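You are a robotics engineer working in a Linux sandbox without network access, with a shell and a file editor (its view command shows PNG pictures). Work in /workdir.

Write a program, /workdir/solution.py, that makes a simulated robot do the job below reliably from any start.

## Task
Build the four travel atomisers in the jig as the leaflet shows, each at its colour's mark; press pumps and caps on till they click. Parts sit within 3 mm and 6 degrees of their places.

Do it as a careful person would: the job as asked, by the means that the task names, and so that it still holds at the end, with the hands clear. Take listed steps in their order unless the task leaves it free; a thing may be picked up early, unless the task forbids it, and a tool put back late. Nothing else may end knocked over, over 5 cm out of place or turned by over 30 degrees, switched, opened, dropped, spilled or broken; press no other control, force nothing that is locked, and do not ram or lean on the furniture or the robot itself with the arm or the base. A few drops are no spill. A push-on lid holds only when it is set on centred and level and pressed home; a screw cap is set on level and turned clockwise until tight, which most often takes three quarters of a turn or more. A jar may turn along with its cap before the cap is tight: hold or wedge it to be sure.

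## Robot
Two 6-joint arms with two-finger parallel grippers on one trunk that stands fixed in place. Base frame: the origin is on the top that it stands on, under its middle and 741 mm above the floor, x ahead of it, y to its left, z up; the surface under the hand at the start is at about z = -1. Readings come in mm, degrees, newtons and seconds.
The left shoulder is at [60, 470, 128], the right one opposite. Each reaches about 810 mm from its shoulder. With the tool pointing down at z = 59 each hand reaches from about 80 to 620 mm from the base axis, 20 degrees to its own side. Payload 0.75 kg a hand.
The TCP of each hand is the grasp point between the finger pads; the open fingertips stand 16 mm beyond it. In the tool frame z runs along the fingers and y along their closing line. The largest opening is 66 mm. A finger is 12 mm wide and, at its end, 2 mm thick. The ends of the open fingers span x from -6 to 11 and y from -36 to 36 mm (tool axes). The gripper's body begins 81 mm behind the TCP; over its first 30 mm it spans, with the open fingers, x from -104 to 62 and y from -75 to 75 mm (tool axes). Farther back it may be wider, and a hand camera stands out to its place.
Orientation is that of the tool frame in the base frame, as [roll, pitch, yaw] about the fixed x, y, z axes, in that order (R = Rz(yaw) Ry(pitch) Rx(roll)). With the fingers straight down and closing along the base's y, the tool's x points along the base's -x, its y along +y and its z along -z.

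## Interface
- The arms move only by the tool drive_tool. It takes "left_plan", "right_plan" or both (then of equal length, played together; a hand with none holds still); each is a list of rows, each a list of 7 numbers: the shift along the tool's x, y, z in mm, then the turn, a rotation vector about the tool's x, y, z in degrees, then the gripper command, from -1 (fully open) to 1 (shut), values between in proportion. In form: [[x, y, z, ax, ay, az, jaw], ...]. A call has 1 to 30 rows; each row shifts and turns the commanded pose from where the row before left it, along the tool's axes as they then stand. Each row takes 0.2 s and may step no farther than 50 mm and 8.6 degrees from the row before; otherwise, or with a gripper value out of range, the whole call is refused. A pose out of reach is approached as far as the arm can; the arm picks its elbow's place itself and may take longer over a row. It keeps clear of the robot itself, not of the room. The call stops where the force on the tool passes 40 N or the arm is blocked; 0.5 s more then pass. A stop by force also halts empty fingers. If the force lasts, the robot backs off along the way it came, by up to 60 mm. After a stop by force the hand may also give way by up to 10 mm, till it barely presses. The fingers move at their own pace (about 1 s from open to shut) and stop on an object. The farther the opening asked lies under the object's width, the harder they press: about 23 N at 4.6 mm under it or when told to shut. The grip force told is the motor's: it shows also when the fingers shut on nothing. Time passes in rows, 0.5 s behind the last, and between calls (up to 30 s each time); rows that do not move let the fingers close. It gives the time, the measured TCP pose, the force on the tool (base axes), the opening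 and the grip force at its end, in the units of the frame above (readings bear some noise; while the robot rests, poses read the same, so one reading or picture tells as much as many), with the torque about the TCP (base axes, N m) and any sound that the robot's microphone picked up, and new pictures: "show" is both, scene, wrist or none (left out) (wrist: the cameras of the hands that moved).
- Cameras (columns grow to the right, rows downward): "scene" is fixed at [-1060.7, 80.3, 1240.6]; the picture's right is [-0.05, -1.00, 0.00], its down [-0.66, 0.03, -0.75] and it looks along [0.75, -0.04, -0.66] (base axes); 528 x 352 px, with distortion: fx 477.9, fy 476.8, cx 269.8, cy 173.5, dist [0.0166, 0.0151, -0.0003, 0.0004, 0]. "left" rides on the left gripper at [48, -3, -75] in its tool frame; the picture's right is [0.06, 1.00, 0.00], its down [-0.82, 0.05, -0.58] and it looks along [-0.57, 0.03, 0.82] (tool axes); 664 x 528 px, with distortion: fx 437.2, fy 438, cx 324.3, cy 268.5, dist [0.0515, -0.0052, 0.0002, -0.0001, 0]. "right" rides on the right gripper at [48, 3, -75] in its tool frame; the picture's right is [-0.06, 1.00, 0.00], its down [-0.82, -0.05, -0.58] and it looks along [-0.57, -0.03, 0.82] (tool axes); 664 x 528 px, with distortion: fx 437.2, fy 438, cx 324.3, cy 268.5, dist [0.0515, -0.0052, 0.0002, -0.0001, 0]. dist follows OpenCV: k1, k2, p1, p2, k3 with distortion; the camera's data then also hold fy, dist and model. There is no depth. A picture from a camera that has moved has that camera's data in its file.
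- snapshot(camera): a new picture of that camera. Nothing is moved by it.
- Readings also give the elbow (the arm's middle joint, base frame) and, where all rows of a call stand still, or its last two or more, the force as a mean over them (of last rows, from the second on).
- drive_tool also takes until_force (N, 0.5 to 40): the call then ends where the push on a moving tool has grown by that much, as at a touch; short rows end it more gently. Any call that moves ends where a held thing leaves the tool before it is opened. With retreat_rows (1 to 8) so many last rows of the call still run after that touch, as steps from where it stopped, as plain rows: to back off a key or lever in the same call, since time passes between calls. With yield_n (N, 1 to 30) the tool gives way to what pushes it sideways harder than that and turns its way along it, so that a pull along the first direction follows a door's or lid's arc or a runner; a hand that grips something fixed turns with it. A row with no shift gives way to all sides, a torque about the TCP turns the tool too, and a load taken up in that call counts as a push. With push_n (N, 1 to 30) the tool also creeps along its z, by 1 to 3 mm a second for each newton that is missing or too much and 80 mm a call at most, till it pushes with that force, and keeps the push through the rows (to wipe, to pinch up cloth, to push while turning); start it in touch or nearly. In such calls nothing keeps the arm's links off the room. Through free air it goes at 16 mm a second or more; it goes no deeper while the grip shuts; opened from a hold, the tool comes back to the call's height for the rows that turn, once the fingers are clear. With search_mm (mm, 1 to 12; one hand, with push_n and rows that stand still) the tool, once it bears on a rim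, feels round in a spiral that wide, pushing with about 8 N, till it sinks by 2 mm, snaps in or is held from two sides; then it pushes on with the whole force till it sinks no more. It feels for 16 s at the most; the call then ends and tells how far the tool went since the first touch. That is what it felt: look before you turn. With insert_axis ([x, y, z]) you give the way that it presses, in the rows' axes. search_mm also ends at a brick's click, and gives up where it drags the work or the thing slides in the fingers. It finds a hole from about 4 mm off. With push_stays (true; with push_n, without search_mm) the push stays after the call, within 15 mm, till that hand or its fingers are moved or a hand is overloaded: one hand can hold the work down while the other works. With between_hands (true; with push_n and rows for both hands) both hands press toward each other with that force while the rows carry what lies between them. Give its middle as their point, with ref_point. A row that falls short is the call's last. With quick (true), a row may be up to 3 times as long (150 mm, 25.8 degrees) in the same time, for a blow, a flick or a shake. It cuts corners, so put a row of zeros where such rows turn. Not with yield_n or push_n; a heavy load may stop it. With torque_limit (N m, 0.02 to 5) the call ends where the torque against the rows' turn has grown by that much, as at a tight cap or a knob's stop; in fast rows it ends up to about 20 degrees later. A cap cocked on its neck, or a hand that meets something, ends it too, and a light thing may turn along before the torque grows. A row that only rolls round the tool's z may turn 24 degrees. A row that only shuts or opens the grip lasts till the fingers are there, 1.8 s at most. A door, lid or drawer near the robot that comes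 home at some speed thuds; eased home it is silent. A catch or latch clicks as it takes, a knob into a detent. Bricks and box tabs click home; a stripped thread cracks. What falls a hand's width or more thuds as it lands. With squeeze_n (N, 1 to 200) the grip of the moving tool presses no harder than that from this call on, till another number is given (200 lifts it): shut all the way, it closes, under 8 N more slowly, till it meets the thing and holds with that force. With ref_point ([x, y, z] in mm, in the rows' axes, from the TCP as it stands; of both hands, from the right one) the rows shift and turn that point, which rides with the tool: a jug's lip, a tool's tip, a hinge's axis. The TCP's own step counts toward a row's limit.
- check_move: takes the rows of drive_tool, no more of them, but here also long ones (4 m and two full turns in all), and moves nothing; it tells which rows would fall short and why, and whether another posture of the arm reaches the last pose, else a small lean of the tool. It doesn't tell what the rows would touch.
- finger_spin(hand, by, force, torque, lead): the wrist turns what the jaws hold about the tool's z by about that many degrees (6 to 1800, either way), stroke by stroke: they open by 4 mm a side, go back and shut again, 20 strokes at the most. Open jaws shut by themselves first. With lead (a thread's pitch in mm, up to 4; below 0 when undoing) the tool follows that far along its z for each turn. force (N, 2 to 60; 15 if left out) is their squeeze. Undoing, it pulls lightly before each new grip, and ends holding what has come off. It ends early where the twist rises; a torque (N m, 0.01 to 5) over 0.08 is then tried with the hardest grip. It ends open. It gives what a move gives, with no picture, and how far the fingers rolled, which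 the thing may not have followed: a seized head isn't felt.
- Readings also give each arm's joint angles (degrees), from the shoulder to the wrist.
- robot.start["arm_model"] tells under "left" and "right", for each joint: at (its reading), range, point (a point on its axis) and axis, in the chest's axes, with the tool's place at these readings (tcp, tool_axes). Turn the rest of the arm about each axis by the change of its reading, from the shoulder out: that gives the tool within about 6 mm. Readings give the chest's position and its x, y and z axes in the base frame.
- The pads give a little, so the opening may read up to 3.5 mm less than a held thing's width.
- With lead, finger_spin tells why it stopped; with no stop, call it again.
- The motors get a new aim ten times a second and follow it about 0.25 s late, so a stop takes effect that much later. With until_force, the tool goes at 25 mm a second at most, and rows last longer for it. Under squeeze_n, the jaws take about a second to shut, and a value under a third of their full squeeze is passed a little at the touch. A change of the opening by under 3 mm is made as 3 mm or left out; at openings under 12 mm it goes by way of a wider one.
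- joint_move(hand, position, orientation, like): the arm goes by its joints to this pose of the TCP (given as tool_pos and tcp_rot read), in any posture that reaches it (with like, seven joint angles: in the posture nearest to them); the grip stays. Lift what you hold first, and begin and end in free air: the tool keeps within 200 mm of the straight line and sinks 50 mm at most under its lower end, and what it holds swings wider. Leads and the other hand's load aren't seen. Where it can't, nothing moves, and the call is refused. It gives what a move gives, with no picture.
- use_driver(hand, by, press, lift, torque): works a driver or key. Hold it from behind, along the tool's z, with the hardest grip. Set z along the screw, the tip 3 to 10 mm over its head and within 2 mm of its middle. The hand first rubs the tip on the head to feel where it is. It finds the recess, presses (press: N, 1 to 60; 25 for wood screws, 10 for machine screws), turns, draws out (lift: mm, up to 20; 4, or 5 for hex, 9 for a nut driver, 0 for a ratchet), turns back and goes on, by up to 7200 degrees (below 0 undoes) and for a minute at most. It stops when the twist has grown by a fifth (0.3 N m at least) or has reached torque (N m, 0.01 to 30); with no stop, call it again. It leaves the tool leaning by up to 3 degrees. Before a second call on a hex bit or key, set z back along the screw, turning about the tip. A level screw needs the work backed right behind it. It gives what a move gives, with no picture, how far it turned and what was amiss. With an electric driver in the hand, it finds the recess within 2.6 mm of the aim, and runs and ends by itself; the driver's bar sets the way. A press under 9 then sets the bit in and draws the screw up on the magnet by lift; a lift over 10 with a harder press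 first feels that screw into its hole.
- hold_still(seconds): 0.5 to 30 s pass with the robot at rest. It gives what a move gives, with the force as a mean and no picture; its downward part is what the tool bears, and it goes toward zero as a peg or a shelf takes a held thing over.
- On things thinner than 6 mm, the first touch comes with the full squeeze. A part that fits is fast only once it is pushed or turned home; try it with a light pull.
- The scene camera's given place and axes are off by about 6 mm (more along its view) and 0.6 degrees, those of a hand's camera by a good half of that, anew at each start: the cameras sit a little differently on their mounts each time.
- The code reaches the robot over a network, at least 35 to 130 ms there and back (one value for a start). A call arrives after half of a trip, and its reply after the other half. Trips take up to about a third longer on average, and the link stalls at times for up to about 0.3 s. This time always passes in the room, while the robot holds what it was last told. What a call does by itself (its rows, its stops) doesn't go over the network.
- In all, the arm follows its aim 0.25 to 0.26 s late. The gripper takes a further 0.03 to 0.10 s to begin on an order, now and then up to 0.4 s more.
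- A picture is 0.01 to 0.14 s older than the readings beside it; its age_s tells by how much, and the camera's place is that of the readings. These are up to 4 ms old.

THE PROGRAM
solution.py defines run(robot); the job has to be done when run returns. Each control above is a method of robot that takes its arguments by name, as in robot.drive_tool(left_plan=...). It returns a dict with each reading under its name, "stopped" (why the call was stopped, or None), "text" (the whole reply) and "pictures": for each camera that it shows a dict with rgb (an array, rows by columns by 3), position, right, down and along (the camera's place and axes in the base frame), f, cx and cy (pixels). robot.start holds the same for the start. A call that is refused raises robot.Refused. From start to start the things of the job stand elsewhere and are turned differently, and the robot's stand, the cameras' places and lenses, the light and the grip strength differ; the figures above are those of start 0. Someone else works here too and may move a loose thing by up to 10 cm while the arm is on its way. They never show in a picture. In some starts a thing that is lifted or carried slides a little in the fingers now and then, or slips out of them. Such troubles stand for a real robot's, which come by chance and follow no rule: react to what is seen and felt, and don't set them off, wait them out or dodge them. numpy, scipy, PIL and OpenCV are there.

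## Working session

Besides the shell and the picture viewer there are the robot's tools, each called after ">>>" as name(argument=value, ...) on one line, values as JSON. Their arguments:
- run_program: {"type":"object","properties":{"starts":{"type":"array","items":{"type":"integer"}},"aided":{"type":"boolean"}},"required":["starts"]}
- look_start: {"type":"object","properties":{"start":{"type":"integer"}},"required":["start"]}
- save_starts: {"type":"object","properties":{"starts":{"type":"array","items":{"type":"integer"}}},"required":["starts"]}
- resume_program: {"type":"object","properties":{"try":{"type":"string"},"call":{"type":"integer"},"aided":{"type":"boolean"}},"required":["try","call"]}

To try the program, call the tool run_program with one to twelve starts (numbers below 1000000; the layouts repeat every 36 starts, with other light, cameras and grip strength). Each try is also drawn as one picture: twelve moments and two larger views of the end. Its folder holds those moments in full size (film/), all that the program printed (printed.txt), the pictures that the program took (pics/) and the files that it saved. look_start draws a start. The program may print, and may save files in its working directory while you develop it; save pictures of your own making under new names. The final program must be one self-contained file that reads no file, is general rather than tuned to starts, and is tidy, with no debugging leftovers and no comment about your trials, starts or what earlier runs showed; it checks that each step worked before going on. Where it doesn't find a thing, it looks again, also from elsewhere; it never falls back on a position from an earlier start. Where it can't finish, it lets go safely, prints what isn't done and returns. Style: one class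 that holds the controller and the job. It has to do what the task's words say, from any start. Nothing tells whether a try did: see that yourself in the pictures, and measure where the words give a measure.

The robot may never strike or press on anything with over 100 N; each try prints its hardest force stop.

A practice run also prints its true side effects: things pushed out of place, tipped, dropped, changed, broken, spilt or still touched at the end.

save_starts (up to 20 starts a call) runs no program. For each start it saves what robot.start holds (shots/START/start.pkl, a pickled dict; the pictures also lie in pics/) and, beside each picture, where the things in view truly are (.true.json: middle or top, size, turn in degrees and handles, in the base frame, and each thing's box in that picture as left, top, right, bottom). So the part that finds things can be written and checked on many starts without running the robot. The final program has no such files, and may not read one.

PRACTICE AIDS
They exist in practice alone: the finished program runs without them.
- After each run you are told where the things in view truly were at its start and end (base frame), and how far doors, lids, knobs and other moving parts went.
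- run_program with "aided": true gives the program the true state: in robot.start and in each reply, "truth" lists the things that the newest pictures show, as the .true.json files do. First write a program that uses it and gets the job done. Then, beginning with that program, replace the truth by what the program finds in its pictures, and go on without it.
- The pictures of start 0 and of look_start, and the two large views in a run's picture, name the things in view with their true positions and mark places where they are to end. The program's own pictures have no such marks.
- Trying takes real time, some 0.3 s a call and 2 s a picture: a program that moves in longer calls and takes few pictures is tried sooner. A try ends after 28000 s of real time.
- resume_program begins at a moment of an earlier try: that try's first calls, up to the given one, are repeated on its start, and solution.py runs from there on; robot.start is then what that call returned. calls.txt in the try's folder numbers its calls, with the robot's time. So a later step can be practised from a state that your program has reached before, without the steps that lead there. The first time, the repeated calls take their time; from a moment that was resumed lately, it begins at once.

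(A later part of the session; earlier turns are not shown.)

```bash
cd /workdir; grep CHECK runs/038_start*/log.txt; cat dev/t35.py; cat dev/wall.py
```

```text
runs/038_start12/log.txt:286/392 CHECK HOP pink cap right -90 room 13 cost 0 [0. 0. 0.] spin 0
runs/038_start12/log.txt:334/454 CHECK AT WALL 0 gap 3.7 angle 90
runs/038_start12/log.txt:334/454 CHECK HOP pink cap right -90 room 3 cost 12 [ 0. -8. -0.] spin -20
runs/038_start12/log.txt:367/494 CHECK freed after 1
runs/038_start12/log.txt:371/500 CHECK HOP gold cap right -90 room 17 cost 0 [ 0. -0. -0.] spin 0
runs/038_start12/log.txt:422/566 CHECK AT WALL 1 gap 4.4 angle -90
runs/038_start12/log.txt:422/566 CHECK HOP gold cap right -90 room 3 cost 11 [-0.  8.  0.] spin 20
runs/038_start12/log.txt:450/601 CHECK freed after 1
runs/038_start12/log.txt:454/607 CHECK HOP teal cap right 90 room 17 cost 0 [-0. -0. -0.] spin -0
runs/038_start12/log.txt:509/681 CHECK AT WALL 2 gap -1.5 angle 89
runs/038_start12/log.txt:509/681 CHECK HOP teal cap right -110 room 1 cost 27 [  0. -11.  -0.] spin -30
runs/038_start12/log.txt:525/707 CHECK setback the cap has slipped out of the fingers
runs/038_start12/log.txt:537/723 CHECK HOP purple cap right -90 room 17 cost 0 [-0.  0.  0.] spin 0
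runs/038_start12/log.txt:547/739 CHECK pick failed
runs/038_start12/log.txt:547/739 CHECK HOP purple cap right -90 room 17 cost 0 [ 0. -0. -0.] spin 0
runs/038_start12/log.txt:593/798 CHECK AT WALL 3 gap 2.6 angle 89
runs/038_start12/log.txt:593/798 CHECK HOP purple cap right -90 room 5 cost 15 [ -0. -11.   0.] spin -20
runs/038_start12/log.txt:623/838 CHECK freed after 1
runs/038_start14/log.txt:282/379 CHECK HOP pink cap right -110 room 14 cost 0 [0. 0. 0.] spin 0
runs/038_start14/log.txt:331/463 CHECK AT WALL 0 gap -0.3 angle 90
runs/038_start14/log.txt:331/463 CHECK HOP pink cap left -70 room 1 cost 22 [  0. -11.   0.] spin -20
runs/038_start14/log.txt:364/503 CHECK freed after 1
runs/038_start14/log.txt:370/514 CHECK HOP gold cap right -90 room 15 cost 0 [0. 0. 0.] spin -0
runs/038_start14/log.txt:413/571 CHECK AT WALL 1 gap -0.4 angle -89
runs/038_start14/log.txt:413/571 CHECK HOP gold cap right -90 room 2 cost 21 [-0. 11.  0.] spin 20
runs/038_start14/log.txt:446/610 CHECK freed after 1
runs/038_start14/log.txt:451/617 CHECK HOP teal cap right 90 room 12 cost 1 [-0.  0. -0.] spin -10
runs/038_start14/log.txt:498/691 CHECK AT WALL 2 gap 4.2 angle -90
runs/038_start14/log.txt:498/691 CHECK HOP teal cap left -90 room 3 cost 11 [-0.  8.  0.] spin 20
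runs/038_start14/log.txt:530/729 CHECK freed after 1
runs/038_start14/log.txt:534/734 CHECK HOP purple cap right 90 room 15 cost 0 [-0.  0.  0.] spin 0
runs/038_start14/log.txt:583/811 CHECK AT WALL 3 gap 3.7 angle -90
runs/038_start14/log.txt:583/811 CHECK HOP purple cap right -90 room 3 cost 12 [0. 8. 0.] spin 20
runs/038_start14/log.txt:612/850 CHECK freed after 1
runs/038_start19/log.txt:280/402 CHECK HOP pink cap right -90 room 16 cost 0 [0. 0. 0.] spin -0
runs/038_start19/log.txt:345/517 CHECK AT WALL 0 gap 0.3 angle 90
runs/038_start19/log.txt:345/517 CHECK HOP pink cap right -90 room 2 cost 18 [  0. -11.   0.] spin -20
runs/038_start19/log.txt:379/567 CHECK freed after 1
runs/038_start19/log.txt:383/573 CHECK HOP gold cap right -90 room 11 cost 1 [0. 0. 0.] spin -10
runs/038_start19/log.txt:426/637 CHECK AT WALL 1 gap 0.2 angle -89
runs/038_start19/log.txt:426/637 CHECK HOP gold cap right -90 room 2 cost 18 [ 0. 11. -0.] spin 20
runs/038_start19/log.txt:454/674 CHECK freed after 1
runs/038_start19/log.txt:458/683 CHECK HOP teal cap right 90 room 16 cost 0 [ 0. -0.  0.] spin -0
runs/038_start19/log.txt:503/748 CHECK AT WALL 2 gap 2.4 angle 90
runs/038_start19/log.txt:503/748 CHECK HOP teal cap right 90 room 3 cost 14 [  0. -11.   0.] spin 10
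runs/038_start19/log.txt:531/787 CHECK freed after 1
runs/038_start19/log.txt:535/793 CHECK HOP purple cap right 90 room 16 cost 0 [0. 0. 0.] spin -0
runs/038_start19/log.txt:579/860 CHECK AT WALL 3 gap 1.4 angle -85
runs/038_start19/log.txt:579/860 CHECK HOP purple cap right 70 room 3 cost 11 [-0.  8.  0.] spin -20
runs/038_start19/log.txt:607/902 CHECK freed after 1
runs/038_start22/log.txt:294/406 CHECK HOP pink cap right -90 room 16 cost 0 [ 0. -0.  0.] spin 0
runs/038_start22/log.txt:338/470 CHECK AT WALL 0 gap 2.6 angle 90
runs/038_start22/log.txt:338/470 CHECK HOP pink cap right -90 room 3 cost 14 [  0. -11.   0.] spin -10
runs/038_start22/log.txt:367/506 CHECK freed after 1
runs/038_start22/log.txt:372/515 CHECK HOP gold cap right 90 room 14 cost 0 [ 0. -0. -0.] spin -0
runs/038_start22/log.txt:417/576 CHECK AT WALL 1 gap -0.2 angle 90
runs/038_start22/log.txt:417/576 CHECK HOP gold cap right -90 room 3 cost 20 [  0. -11.   0.] spin -30
runs/038_start22/log.txt:449/621 CHECK freed after 1
runs/038_start22/log.txt:453/628 CHECK HOP teal cap right 90 room 15 cost 0 [ 0.  0. -0.] spin -0
runs/038_start22/log.txt:497/691 CHECK AT WALL 2 gap -0.4 angle -88
runs/038_start22/log.txt:497/691 CHECK HOP teal cap right 90 room 2 cost 17 [ 0. 11.  0.] spin -20
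runs/038_start22/log.txt:528/731 CHECK freed after 1
runs/038_start22/log.txt:532/737 CHECK HOP purple cap right -90 room 16 cost 0 [0. 0. 0.] spin -0
runs/038_start22/log.txt:579/798 CHECK AT WALL 3 gap -1.3 angle -90
runs/038_start22/log.txt:579/798 CHECK HOP purple cap right -90 room 2 cost 23 [ 0. 11.  0.] spin 30
runs/038_start22/log.txt:595/820 CHECK setback the cap has slipped out of the fingers
runs/038_start3/log.txt:278/406 CHECK HOP pink cap right -90 room 16 cost 0 [0. 0. 0.] spin 0
runs/038_start3/log.txt:324/473 CHECK AT WALL 0 gap 5.7 angle 90
runs/038_start3/log.txt:324/473 CHECK HOP pink cap right -90 room 3 cost 9 [ 0. -8.  0.] spin -10
runs/038_start3/log.txt:354/509 CHECK freed after 1
runs/038_start3/log.txt:358/514 CHECK HOP gold cap right -70 room 14 cost 0 [ 0. -0.  0.] spin 0
runs/038_start3/log.txt:409/589 CHECK AT WALL 1 gap 0.3 angle -90
runs/038_start3/log.txt:409/589 CHECK HOP gold cap left 110 room 2 cost 21 [ 0. 11.  0.] spin -20
runs/038_start3/log.txt:439/630 CHECK freed after 1
runs/038_start3/log.txt:444/638 CHECK HOP teal cap right 90 room 13 cost 1 [0. 0. 0.] spin -10
runs/038_start3/log.txt:495/712 CHECK AT WALL 2 gap 2.9 angle 91
runs/038_start3/log.txt:495/712 CHECK HOP teal cap right 90 room 3 cost 13 [  0. -11.   0.] spin 10
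runs/038_start3/log.txt:532/757 CHECK freed after 1
runs/038_start3/log.txt:535/764 CHECK HOP purple cap right -90 room 15 cost 0 [0. 0. 0.] spin 0
runs/038_start3/log.txt:580/825 CHECK AT WALL 3 gap -3.7 angle 87
runs/038_start3/log.txt:580/825 CHECK HOP purple cap right -90 room 1 cost 28 [  0. -11.  -0.] spin -30
runs/038_start3/log.txt:617/869 CHECK freed after 1
# regression of the survey's finder on stored surveys
from off import *
for r in [f.split('/')[-2] for f in sorted(glob.glob('/workdir/runs/0[23][9017]_*/ready.pkl'))][int(sys.argv[1])::2]:
    b=upgrade(restore(r+'/ready'));nv=b.nv;V=[loadview(f'/workdir/runs/{r}/views/{i:03d}.pkl') for i in range(nv-17,nv+1)]
    P={id(p):p.pose for p in b.parts}
    for p in b.parts:
        if p.kind not in TINTS: p.pose=None
    b.study(V)
    d=[999 if p.pose is None else norm(middle_of(p,p.pose)-middle_of(p,P[id(p)])) for p in b.parts]
    print(r[:3]+r[9:] +':%.0f'%max(d),end=' ',flush=True)
# practice only: rolls caps against the jig or a rack, then tries to take them
from spy import *
class Wall(Dev):
    def review(s): return True
    def hop(s,p,places):
        first=s.first_grips(p);best=None
        for pl in places:
            g=s.grips(p,pl)
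            for k in g:
                if k in first and g[k].room>2 and (not best or first[k].cost+g[k].cost<best[0]): best=first[k].cost+g[k].cost,first[k],g[k]
            if best and best[0]<9: break
        if not best: s.say('CHECK no hold',len(first));return None
        _,a,c=best;s.say('CHECK HOP',nm(p),a.hand,a.lean,'room %.0f cost %.0f'%(a.room,a.cost),(inv(p.pose)@a.place.pose)[:3,3],'spin %.0f'%np.degrees(np.arcsin(a.tool[2,1])))
        if s.pick(p,a): s.place(a.hand,[c.place]);return c
        s.say('CHECK pick failed')
    def build(s):
        for hole in s.waiting('shell'): s.fill('shell',hole)
        for i,p in enumerate(p for p in s.parts if p.kind=='cap'):
          try:
            s.inspect(p)
            W,h=[(s.jig@shift(JIG_X),26),(s.fixtures['pump rack']@turn(z=90),26)][i==3]
            places=[]
            for side,y in s.rng.permutation(grid([0,180],[-60,-30,0,30,60])):
                F=W@turn(z=side)@shift(h,y);F[2,3]=s.table
                pl=place_at(s.resting('cap',*apply(F,[33,0,0])[:2],bearing(F[:,1])+180*s.rng.integers(2)));pl.F=F
                if distance_to(s.obstacles([p]),apply(F,[[62,0,15]]))[0]>30: places.append(pl)
            c=s.hop(p,places) or s.hop(p,places)
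            if not c: continue
            F=c.place.F;F=F@shift(y=apply(inv(F),middle_of(p,p.pose))[1]);hand=c.hand;gap=s.rng.uniform(-2,4)
            T=min((turn(y=15)@turn(z=z)@DOWN@shift(-PAD_X,0,-16) for z in(90,-90)),key=lambda T:s.strain(s.joints_for(hand,F@shift(40,0,8)@T)))
            s.jaw[hand]=0;s.travel(hand,s.joints_for(hand,F@shift(62,0,50)@T));s.glide(hand,F@shift(62,0,8)@T,6);s.glide(hand,F@shift(28+gap,0,8)@T,1.5);s.glide(hand,F@shift(50,0,60)@T,6)
            s.search(p,apply(F,[13,0,0]));p.misses=0;s.inspect(p)
            s.say('CHECK AT WALL',i,'gap %.1f'%apply(inv(F)@p.pose,SHAPES['cap'].points)[:,0].min(),'angle %.0f'%bearing((inv(F)@p.pose)[:,2]))
            for k in range(4):
                if p.pose is not None and s.hop(p,[x for x in s.stations(p,True)]): s.say('CHECK freed after',k+1);break
          except Setback as e: s.say('CHECK setback',e);s.recover()
```

```bash
cd /workdir; sed -n 1,520p dev/job.py
```

```text
"""Builds four travel atomisers in their jig: shells, vials, pumps, caps.

Lengths are in mm, angles in degrees, poses are 4x4 matrices in the base frame.
"""
from functools import lru_cache
from itertools import islice, product
from types import SimpleNamespace as Record

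import cv2
import numpy as np
from numpy.linalg import det, inv, norm, solve
from scipy.spatial.transform import Rotation

# ------------------------------------------------------------------ geometry


def shift(x=0.0, y=0.0, z=0.0):
    pose = np.eye(4)
    pose[:3, 3] = x, y, z
    return pose


def turn(x=0.0, y=0.0, z=0.0):
    pose = np.eye(4)
    pose[:3, :3] = cv2.Rodrigues(np.radians([x, y, z], dtype=float))[0]
    return pose


def to_pose(vector):
    pose = turn(*vector[3:])
    pose[:3, 3] = vector[:3]
    return pose


def to_vector(pose):
    return np.concatenate([pose[:3, 3], np.degrees(cv2.Rodrigues(pose[:3, :3])[0].ravel())])


def apply(pose, points):
    return np.asarray(points, float) @ pose[:3, :3].T + pose[:3, 3]


def unit(vectors):
    return vectors / np.maximum(norm(vectors, axis=-1, keepdims=True), 1e-12)


def bearing(vector):
    return np.degrees(np.arctan2(vector[1], vector[0]))


def grid(*axes):
    return np.stack(np.meshgrid(*axes, indexing="ij"), -1).reshape(-1, len(axes)).astype(float)


def blend(start, end, share):
    step = to_vector(inv(start) @ end)
    return start @ to_pose(step * share)


def box(pose, half):
    return Record(inverse=inv(pose), half=np.array(half, float), round=False)


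def cylinder(pose, low, high, radius):
    return Record(inverse=inv(pose @ shift(z=(low + high) / 2)),
                  half=np.array([radius, radius, (high - low) / 2]), round=True)


def placed(solids, pose):
    return [Record(inverse=solid.inverse @ inv(pose), half=solid.half, round=solid.round) for solid in solids]


def distance_to(solids, points):
    """Signed distance of each point from the nearest of these boxes and cylinders."""
    inverses = np.array([solid.inverse for solid in solids])
    local = np.abs(inverses[:, :3, :3] @ points.T + inverses[:, :3, 3:])
    rounds = np.array([solid.round for solid in solids])
    local[rounds, 0] = np.hypot(local[rounds, 0], local[rounds, 1])
    local[rounds, 1] = 0
    excess = local - np.array([solid.half for solid in solids])[..., None]
    return (norm(np.maximum(excess, 0), axis=1) + np.minimum(excess.max(1), 0)).min(0)


def hidden_by(solid, eye, points, margin=0.0):
    """Which points the solid, grown by the margin, hides from the eye."""
    start, half = apply(solid.inverse, eye), solid.half + margin
    ray = apply(solid.inverse, points) - start + 1e-9
    a, b = (-half - start) / ray, (half - start) / ray
    enter, leave = np.minimum(a, b).max(-1), np.maximum(a, b).min(-1)
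    if solid.round:
        square = (ray[..., :2] ** 2).sum(-1)
        nearest = -(ray[..., :2] @ start[:2]) / square
        spread = nearest ** 2 - (start[:2] @ start[:2] - half[0] ** 2) / square
        spread = np.sqrt(np.maximum(spread, 0))
        enter, leave = np.maximum(enter, nearest - spread), np.minimum(leave, nearest + spread)
    return np.maximum(enter, 0) < np.minimum(leave, 1)


# ----------------------------------------------------------------- the robot

SIDE = {"left": -1, "right": 1}
OTHER = {"left": "right", "right": "left"}
UPPER_ARM, FOREARM, HAND_LENGTH = (59.55, 300.0), 300.0, 199.7
JOINT_LOW = np.array([-150, -100, 46, -110, 18, -171])
JOINT_HIGH = np.array([150, 66, 168, 110, 120, 171])
PAD_X, FINGERTIP, FULL_OPENING = 2.5, 16.0, 66.0
STIFFNESS = np.radians([130, 265, 227, 20, 37, 20])
PINCH = np.array([PAD_X, 0.0, 12.0])
PARKED = np.array([-10.0, -30, 110, 0, 95, 0])
DOWN = turn(y=180)


def shoulder(hand):
    return np.array([60.0, -470.0 * SIDE[hand], 128.0])


def arm_frames(hand, joints):
    """The poses of the elbow and of the tool."""
    side = SIDE[hand]
    elbow = (shift(*shoulder(hand)) @ turn(z=side * joints[0]) @ turn(y=joints[1])
             @ shift(UPPER_ARM[0], 0, UPPER_ARM[1]) @ turn(y=joints[2]))
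    tool = (elbow @ shift(z=FOREARM) @ turn(z=side * joints[3]) @ turn(y=joints[4])
            @ turn(z=side * joints[5]) @ shift(z=HAND_LENGTH))
    return elbow, tool


def forward(hand, joints):
    return arm_frames(hand, joints)[1]


def inverse(hand, tool):
    """Elbow-up joint angles for a tool pose; a stretched arm where it is out of reach."""
    side = SIDE[hand]
    wrist = apply(tool, [0, 0, -HAND_LENGTH]) - shoulder(hand)
    upper, span, crank = norm(UPPER_ARM), norm(wrist), bearing(UPPER_ARM[::-1])
    bend, rise = np.degrees(np.arccos(np.clip([
        (span ** 2 - upper ** 2 - FOREARM ** 2) / (2 * upper * FOREARM),
        (span ** 2 + upper ** 2 - FOREARM ** 2) / (2 * upper * span)], -1, 1)))
    lift = bearing([wrist[2], norm(wrist[:2])]) - rise - crank
    rest = (turn(z=bearing(wrist)) @ turn(y=lift + bend + crank)).T @ tool
    return np.array([side * bearing(wrist), lift, bend + crank, side * bearing(rest[:2, 2]),
                     np.degrees(np.arccos(np.clip(rest[2, 2], -1, 1))),
                     side * bearing([-rest[2, 0], rest[2, 1]])])


def gravity_load(joints):
    """Roughly the torque of the arm's own weight on each joint, N m."""
    lift, fore, roll, pitch = np.radians([joints[1], joints[1] + joints[2], joints[3], joints[4]])
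    hand = 0.7 * (np.sin(fore) * np.cos(pitch) + np.cos(fore) * np.sin(pitch) * np.cos(roll))
    elbow = 3.55 * np.sin(fore) + hand
    return np.array([0, 6.3 * np.sin(lift + 0.2) + elbow, elbow,
                     -0.7 * np.sin(fore) * np.sin(pitch) * np.sin(roll),
                     0.7 * (np.cos(fore) * np.sin(pitch) + np.sin(fore) * np.cos(pitch) * np.cos(roll)), 0])


def sag(joints):
    """How far the soft joints rest from their command under the arm's weight."""
    return np.array([0, 0.28, 0, 0, -0.08, 0]) + np.array([0, 0.15, 0.115, 0.9, 0.57, 0]) * gravity_load(joints)


def friction(joints):
    """How far a moving joint trails its command."""
    load = np.abs(gravity_load(joints))
    return np.array([0.18, 0.57, 0.14, 0.17, 0.27, 0.17]) + np.array([0, 0.085, 0.1, 0, 0, 0]) * load


def within_limits(joints):
    lift, fore = np.radians([joints[1], joints[1] + joints[2]])
    wrist_radius = UPPER_ARM[0] * np.cos(lift) + UPPER_ARM[1] * np.sin(lift) + FOREARM * np.sin(fore)
    return wrist_radius > 100 and (joints > JOINT_LOW).all() and (joints < JOINT_HIGH).all()


def raised(hand, joints, height):
    """The posture with the tool higher by so much, leaning outward where the reach asks for it."""
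    tool, waist = forward(hand, joints), turn(z=SIDE[hand] * joints[0])
    for lean in range(0, 40, 4):
        above = waist @ turn(y=-lean) @ waist.T @ tool
        above[:3, 3] = tool[:3, 3] + [0, 0, height]
        if within_limits(inverse(hand, above)):
            return inverse(hand, above)
    return joints


HAND_BODY = np.array([(52, 0, -83, 18), (35, 0, -98, 18), (-86, -10, -117, 31), (-86, 10, -117, 31), (-52, 0, -120, 28),
                      (0, 0, -125, 44), (0, 0, -165, 42), (0, 0, -200, 44),
                      *grid([-11, 11], np.linspace(-60, 60, 6), [-88], [20])])


@lru_cache(maxsize=None)
def hand_balls(opening):
    """Balls (x, y, z, radius) that cover the hand's body and its fingers, in the tool's frame."""
    balls = list(HAND_BODY)
    for back in (1, 5, 10, 16, 24, 34, 46, 60, 74):
        radius, width = 1 + 0.127 * back, 6 + 0.32 * back
        balls += [(PAD_X + x * (width - radius), y * (opening / 2 + 0.07 * back + radius), FINGERTIP - back, radius)
                  for x, y in grid([-1, 0, 1], [-1, 1])]
    return np.array(balls, float)


def camera_mount(hand):
    return shift(48.2, 2.6 * SIDE[hand], -74.9) @ turn(z=3.4 * SIDE[hand]) @ turn(y=-35.1) @ turn(z=90)


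# ------------------------------------------------------------------ the work

COLOURS = ("pink", "gold", "teal", "purple")
TINTS = {"vial": "glass", "pump": "black"}
HUES = {"pink": 340, "gold": 42, "teal": 177, "purple": 272, "glass": 195}
HOLE_Y = np.array([81.0, 27.0, -27.0, -81.0])
HOLE_RADIUS, HOLE_DEPTH, JIG_HEIGHT = 13.8, 15.0, 21.0
MARK_X, MARK_Z, MARK_HALF = -21.0, 1.1, (4.0, 15.0)
JIG_X, JIG_HALF = -2.0, (26.0, 112.0, 10.0)
LEAFLET_LEAN = turn(y=32.5)
MAP_X, MAP_Y, MAP_CELL = np.arange(-80, 760, 4), np.arange(-620, 620, 4), 4.0


def rectangle(x, y, z, half, spacing):
    """Points round a level rectangle and their outward normals."""
    points, normals = [], []
    for axis in (0, 1):
        count = max(3, int(2 * half[1 - axis] / spacing))
        along = np.linspace(-1, 1, count) * (half[1 - axis] - 1.5)
        for sign in (-1, 1):
            normal = sign * np.eye(3)[axis]
            points.append([x, y, z] + normal * half[axis] + np.outer(along, np.eye(3)[1 - axis]))
            normals.append(np.tile(normal, (count, 1)))
    return np.vstack(points), np.vstack(normals)


def ring(count):
    angle = np.arange(count) * 2 * np.pi / count
    return np.stack([np.cos(angle), np.sin(angle), 0 * angle], -1)


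def jig_edges(eye):
    """The jig's clean edges as seen from the eye: points and directions to their brighter side."""
    points, normals = [], []
    for y in HOLE_Y:
        mark, outward = rectangle(MARK_X, y, MARK_Z, MARK_HALF, 2.5)
        points.append(mark)
        normals.append(-outward)
    for edge, outward in [([0, y, 0] + HOLE_RADIUS * ring(36), ring(36)) for y in HOLE_Y] + [
            rectangle(JIG_X, 0, 0, JIG_HALF, 4)]:
        far_side = (unit(eye - edge) * outward).sum(1) < -0.08
        points.append(edge[far_side])
        normals.append(outward[far_side])
    return np.vstack(points), np.vstack(normals)


def turned_shape(sections, rims):
    """A part made of cylinders (low, high, radius) along z, with sharp rims (height, radius)."""
    circles = [(ring(int(3.2 * radius) + 4), height, radius) for height, radius in rims]
    return Record(sections=sections, length=sections[-1][1], radius=max(section[2] for section in sections),
                  solids=[cylinder(np.eye(4), *section) for section in sections],
                  points=np.vstack([radius * circle + [0, 0, height] for circle, height, radius in circles]),
                  tangents=np.vstack([np.cross([0, 0, 1], circle) for circle, _, _ in circles]))


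def block_shape(length, width, height):
    half = np.array([length, width, height]) / 2
    points, tangents = [], []
    for axis in range(3):
        edges = grid(*[np.arange(2 - size, size - 1, 4) if each == axis else [-size, size]
                       for each, size in enumerate(half)])
        points.append(edges + [0, 0, half[2]])
        tangents.append(np.tile(np.eye(3)[axis], (len(edges), 1)))
    return Record(sections=[], length=height, solids=[box(shift(z=half[2]), half)],
                  points=np.vstack(points), tangents=np.vstack(tangents))


def leaflet_shape():
    """The leaflet's board, from the middle of its lower edge, and the prop behind it."""
    edges = [rectangle(0, 157, 0, (210, 157), 8), rectangle(-127, 65, 0, (69, 14), 8)]
    face = LEAFLET_LEAN[:3, [1, 2, 0]]
    return Record(sections=[], solids=[box(LEAFLET_LEAN @ shift(3, 0, 157), (3, 210, 157)),
                                       box(shift(150, 0, 80), (45, 190, 80))],
                  points=np.vstack([points for points, _ in edges]) @ face.T,
                  tangents=np.vstack([np.cross(normals, [0, 0, 1]) for _, normals in edges]) @ face.T)


def outline(shape, eye):
    """The edges and contours of a shape that show from the eye: points and tangents."""
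    points, tangents = [shape.points], [shape.tangents]
    for low, high, radius in shape.sections:
        if norm(eye[:2]) > 1.5 * radius:
            heights = np.arange(low + 1.5, high - 1, 2.0 / max(norm(unit(eye)[:2]), 0.2))
            for side in (-1, 1):
                angle = np.radians(bearing(eye)) + side * np.arccos(radius / norm(eye[:2]))
                points.append(grid([radius * np.cos(angle)], [radius * np.sin(angle)], heights))
                tangents.append(grid([0], [0], np.ones(len(heights))))
    points, tangents = np.vstack(points), np.vstack(tangents)
    shown = ~np.any([hidden_by(solid, eye, points + 0.5 * unit(eye - points), -0.35) for solid in shape.solids], 0)
    return points[shown], tangents[shown]


SHAPES = {
    "shell": turned_shape([(0.6, 49.8, 12.88), (49.8, 57, 10.75)],
                          [(0.8, 12.88), (49.6, 12.88), (50, 10.75), (57.4, 10.6), (56.9, 9)]),
    "vial": turned_shape([(0, 61, 8.47), (61, 69.5, 6.15)],
                         [(0.8, 8.4), (0.8, 8.4), (17.3, 8.55), (30.35, 8.55), (43.4, 8.55), (54.4, 8.65),
                          (59.4, 8.7), (62.5, 6.25), (70, 6.2), (69.4, 3.9)]),
    "pump": turned_shape([(0, 46, 1.2), (46, 54.5, 2.8), (54.5, 63.5, 9.16), (63.5, 77.8, 5.36)],
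                         [(54.45, 9.2), (64.25, 8.2), (64.3, 5.43), (78.05, 4.72)]),
    "cap": turned_shape([(0, 42.8, 13), (42.8, 44, 11.87)], [(0, 13), (0, 11.6), (41.35, 13), (44.05, 11.87)]),
    "vial rack": block_shape(190, 48, 28),
    "pump rack": block_shape(190, 52, 60),
    "leaflet": leaflet_shape(),
}


KINDS = ("shell", "vial", "pump", "cap")
# grip: height of the pinch over the part's foot; width: there; seat: height of the foot over the hole's floor;
# depth: from where it enters to its seat; proud: how far it rests above the seat until it is pressed;
# body: the section that has the part's colour; match: the share of its outline that a picture must confirm;
# clear: the share from which on no better fit is sought.
BUILD = {
    "shell": Record(grip=37, width=26, seat=0, depth=16, proud=0, body=0, match=0.55, clear=0.7),
    "vial": Record(grip=60, width=17, seat=3, depth=55, proud=0, body=0, match=0.5, clear=0.74),
    "pump": Record(grip=72.5, width=11, seat=12, depth=61, proud=2, body=3, match=0.55, clear=0.76),
    "cap": Record(grip=30, width=26, seat=50, depth=40, proud=2, body=0, match=0.55, clear=0.78),
}
RACK_SLOTS, RACK_FLOOR = (-72, -24, 24, 72), {"vial": 5, "pump": 6}
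LEANS = (-130, -110, -90, -70, -55, -45, -32, -15, 0, 10, 18, 25, 32, 45, 55, 70, 90, 110, 130)
SPREAD = 14
# The terms on which a patch of colour is taken for a part. mismatch: of its shape, in mm; colour and outline: the
# shares that must agree; habit: the odds against a shell that lies or another part that stands; tries: patches fitted.
CLEAN_PATCH = Record(mismatch=3, colour=0.55, outline=0.45, habit=0.1, tries=6)
RAGGED_PATCH = Record(mismatch=9, colour=0.35, outline=0.72, habit=0, tries=12)


def place_at(pose, depth=0, hosts=(), hole=None, slot=None):
    """Where a part rests: how deep it sits there, the parts under it, the jig's hole or the rack's slot."""
    return Record(pose=pose, depth=depth, hosts=hosts, hole=hole, slot=slot)


def slant(pose):
    return np.degrees(np.arccos(np.clip(pose[2, 2], -1, 1)))


def lying(pose):
    return 45 < slant(pose) < 135


def body_of(kind):
    return SHAPES[kind].sections[BUILD[kind].body]


def middle_of(part, pose):
    return apply(pose, [0, 0, SHAPES[part.kind].length / 2])


def on_table(point):
    return -120 < point[0] < 680 and abs(point[1]) < 620


def coloured(view, rgb, colour, saturation):
    """1 where these pixels of a picture have the colour, fading to 0."""
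    hue, strength, value = cv2.split(cv2.cvtColor(rgb.astype(np.float32), cv2.COLOR_RGB2HSV))
    if colour == "black":
        return np.clip((0.62 - value / view.light) / 0.14, 0, 1) * (strength < 0.4)
    if colour == "glass":
        strength = 3.5 * strength
    off = 180 - np.abs(180 - np.abs(hue - HUES[colour]))
    return (np.clip((32 - off) / 8, 0, 1) * np.clip((strength - saturation) / 0.1 + 0.5, 0, 1)
            * np.clip((strength * value - 6) / 6, 0, 1))


def blank(mask, pixels):
    """Clears the convex hull of these pixels in a mask."""
    cv2.fillConvexPoly(mask, cv2.convexHull(np.clip(pixels, -9999, 9999).astype(np.int32)), 0)


def extent_of(pixels):
    return (pixels @ ring(16)[:, :2].T).max(0)


def sample(image, pixels):
    shape = pixels.shape[:-1]
    pixels = np.clip(pixels, -9, 9999).astype(np.float32).reshape(-1, shape[-1], 2)
    return cv2.remap(image, pixels, None, cv2.INTER_LINEAR).reshape(shape + image.shape[2:])


Setback = RuntimeError


class AtomiserBuilder:
    """The controller of both arms and the job."""

    def __init__(self, robot):
        self.robot = robot
        self.reading = robot.start
        self.sent = {hand: self.read_pose(hand) for hand in SIDE}
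        self.adrift = set()
        self.jaw = {hand: FULL_OPENING for hand in SIDE}
        self.errors = {hand: np.zeros(18) for hand in SIDE}
        self.drift = {hand: np.zeros(6) for hand in SIDE}
        self.white = {}
        self.heard = ""
        self.jig = None
        self.marks = []
        self.jig_sightings = []
        self.table = -5.0
        self.views = []
        self.parts = [Record(kind=kind, colour=TINTS.get(kind, colour), slot=slot if kind in RACK_FLOOR else None,
                             pose=None, depth=0, sure=False, done=False, misses=0)
                      for kind in KINDS for colour, slot in zip(COLOURS, RACK_SLOTS)]
        self.stacks = [[] for _ in HOLE_Y]
        self.fixtures = {}
        self.load = {hand: None for hand in SIDE}
        self.active = None
        self.random = np.random.default_rng(0)

    # ---------------------------------------------------------- kinematics

    def read_pose(self, hand):
        pose = shift(*self.reading[hand + "_tool_pos"])
        pose[:3, :3] = Rotation.from_euler("xyz", self.reading[hand + "_tcp_rot"], degrees=True).as_matrix()
        return pose

    def joints(self, hand):
        return inverse(hand, self.read_pose(hand))

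    def opening(self, hand):
        return self.reading[hand + "_grip_width"]

    def tool(self, hand, joints=None):
        """Where the tool truly is at these joint readings."""
        return forward(hand, self.true_joints(hand, self.joints(hand) if joints is None else joints))

    def true_joints(self, hand, joints):
        return joints + self.errors[hand][:6] + self.errors[hand][6:12] * gravity_load(joints)

    def joints_for(self, hand, tool):
        """The joint readings at which the tool truly has this pose."""
        joints, errors = inverse(hand, tool), self.errors[hand]
        return joints - errors[:6] - errors[6:12] * gravity_load(joints - errors[:6])

    def mount(self, hand):
        return camera_mount(hand) @ to_pose(self.errors[hand][12:])

    def camera(self, view):
        return self.tool(view.hand, view.joints) @ self.mount(view.hand)

    # -------------------------------------------------------------- motion

    def drive(self, hand, poses, **options):
        """Sends commanded poses as rows; tells whether they ran without a stop."""
        jaw = float(1 - 2 * min(1, self.jaw[hand] / FULL_OPENING))
        for first in range(0, len(poses), 30):
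            path = [self.sent[hand], *poses[first:first + 30]]
            rows = [[*to_vector(inv(a) @ b).tolist(), jaw] for a, b in zip(path, path[1:])]
            self.reading = self.robot.drive_tool(**{hand + "_plan": rows}, **options)
            self.sent[hand] = path[-1]
            self.heard += self.reading["text"]
            astray = norm(self.read_pose(hand)[:3, 3] - self.sent[hand][:3, 3]) > 70
            stopped = self.reading["stopped"] or "out of reach" in self.reading["text"] or astray
            if stopped or hand in self.adrift:
                self.synchronise(hand)
            if self.load[hand] and not self.holding(hand, self.load[hand].part.kind):
                raise Setback("the %s has slipped out of the fingers" % self.load[hand].part.kind)
            if stopped:
                return False
        return True

    def drive_joints(self, hand, waypoints, step=35.0, rest=0):
        """Moves the command through joint angles, no more than step mm a row."""
        poses, start = [], inverse(hand, self.sent[hand])
        for end in waypoints:
            count = 1
            while True:
                path = [forward(hand, joints) for joints in np.linspace(start, end, count + 1)]
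                steps = np.array([to_vector(inv(a) @ b) for a, b in zip(path, path[1:])])
                excess = max(norm(steps[:, :3], axis=1).max() / step, norm(steps[:, 3:], axis=1).max() / 8.3)
                if excess <= 1:
                    break
                count = max(count + 1, int(count * excess))
            poses += path[1:]
            start = end
        return self.drive(hand, poses + poses[-1:] * rest)

    def synchronise(self, hand, command=None):
        """Makes the robot's commanded pose a known one: the given one, or that for where the arm now rests."""
        pose = self.sent[hand] = forward(hand, self.neutral(hand, self.joints(hand))) if command is None else command
        try:
            self.reading = self.robot.joint_move(
                hand=hand, position=pose[:3, 3].tolist(),
                orientation=Rotation.from_matrix(pose[:3, :3]).as_euler("xyz", degrees=True).tolist(),
                like=np.insert(inverse(hand, pose), 2, 0).tolist())
            self.adrift.discard(hand)
        except self.robot.Refused:
            self.adrift.add(hand)

    def take_over(self, hand):
        """Gives the arm its first command; a stretched arm reads false forces, so its elbow is bent."""
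        joints = self.joints(hand)
        joints += max(0, 58 - joints[2]) * np.array([0, -0.7, 1, 0, -0.3, 0])
        self.synchronise(hand, forward(hand, self.neutral(hand, joints)))

    def neutral(self, hand, joints):
        """The command that just bears the arm's weight at these joint angles."""
        return joints - sag(joints) - self.drift[hand]

    def lead(self, hand, start, end, share=1.0):
        """The command that brings the joints from start to end against their friction."""
        return self.neutral(hand, end) + share * friction(end) * np.clip((end - start) / 0.04, -1, 1)

    def glide(self, hand, tool, step=10.0):
        """Moves the tool along a straight line."""
        start = self.tool(hand)
        change = to_vector(inv(start) @ tool)
        count = int(max(norm(change[:3]) / step, norm(change[3:]) / 6)) + 1
        path = [self.joints_for(hand, blend(start, tool, share)) for share in np.linspace(0, 1, count + 1)]
        if self.drive_joints(hand, [self.lead(hand, a, b, 0.85) for a, b in zip(path, path[1:])], 45):
            way = np.sign(path[-1] - path[-2])
            self.learn_drift(hand, way * (way * (path[-1] - path[0]) > 0.8) * np.eye(6)[1])

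    def learn_drift(self, hand, way):
        """Notes how far the joints that have just moved this way rest from where they were expected."""
        joints = self.joints(hand)
        surplus = joints - inverse(hand, self.sent[hand]) - sag(joints) + way * friction(joints) - self.drift[hand]
```

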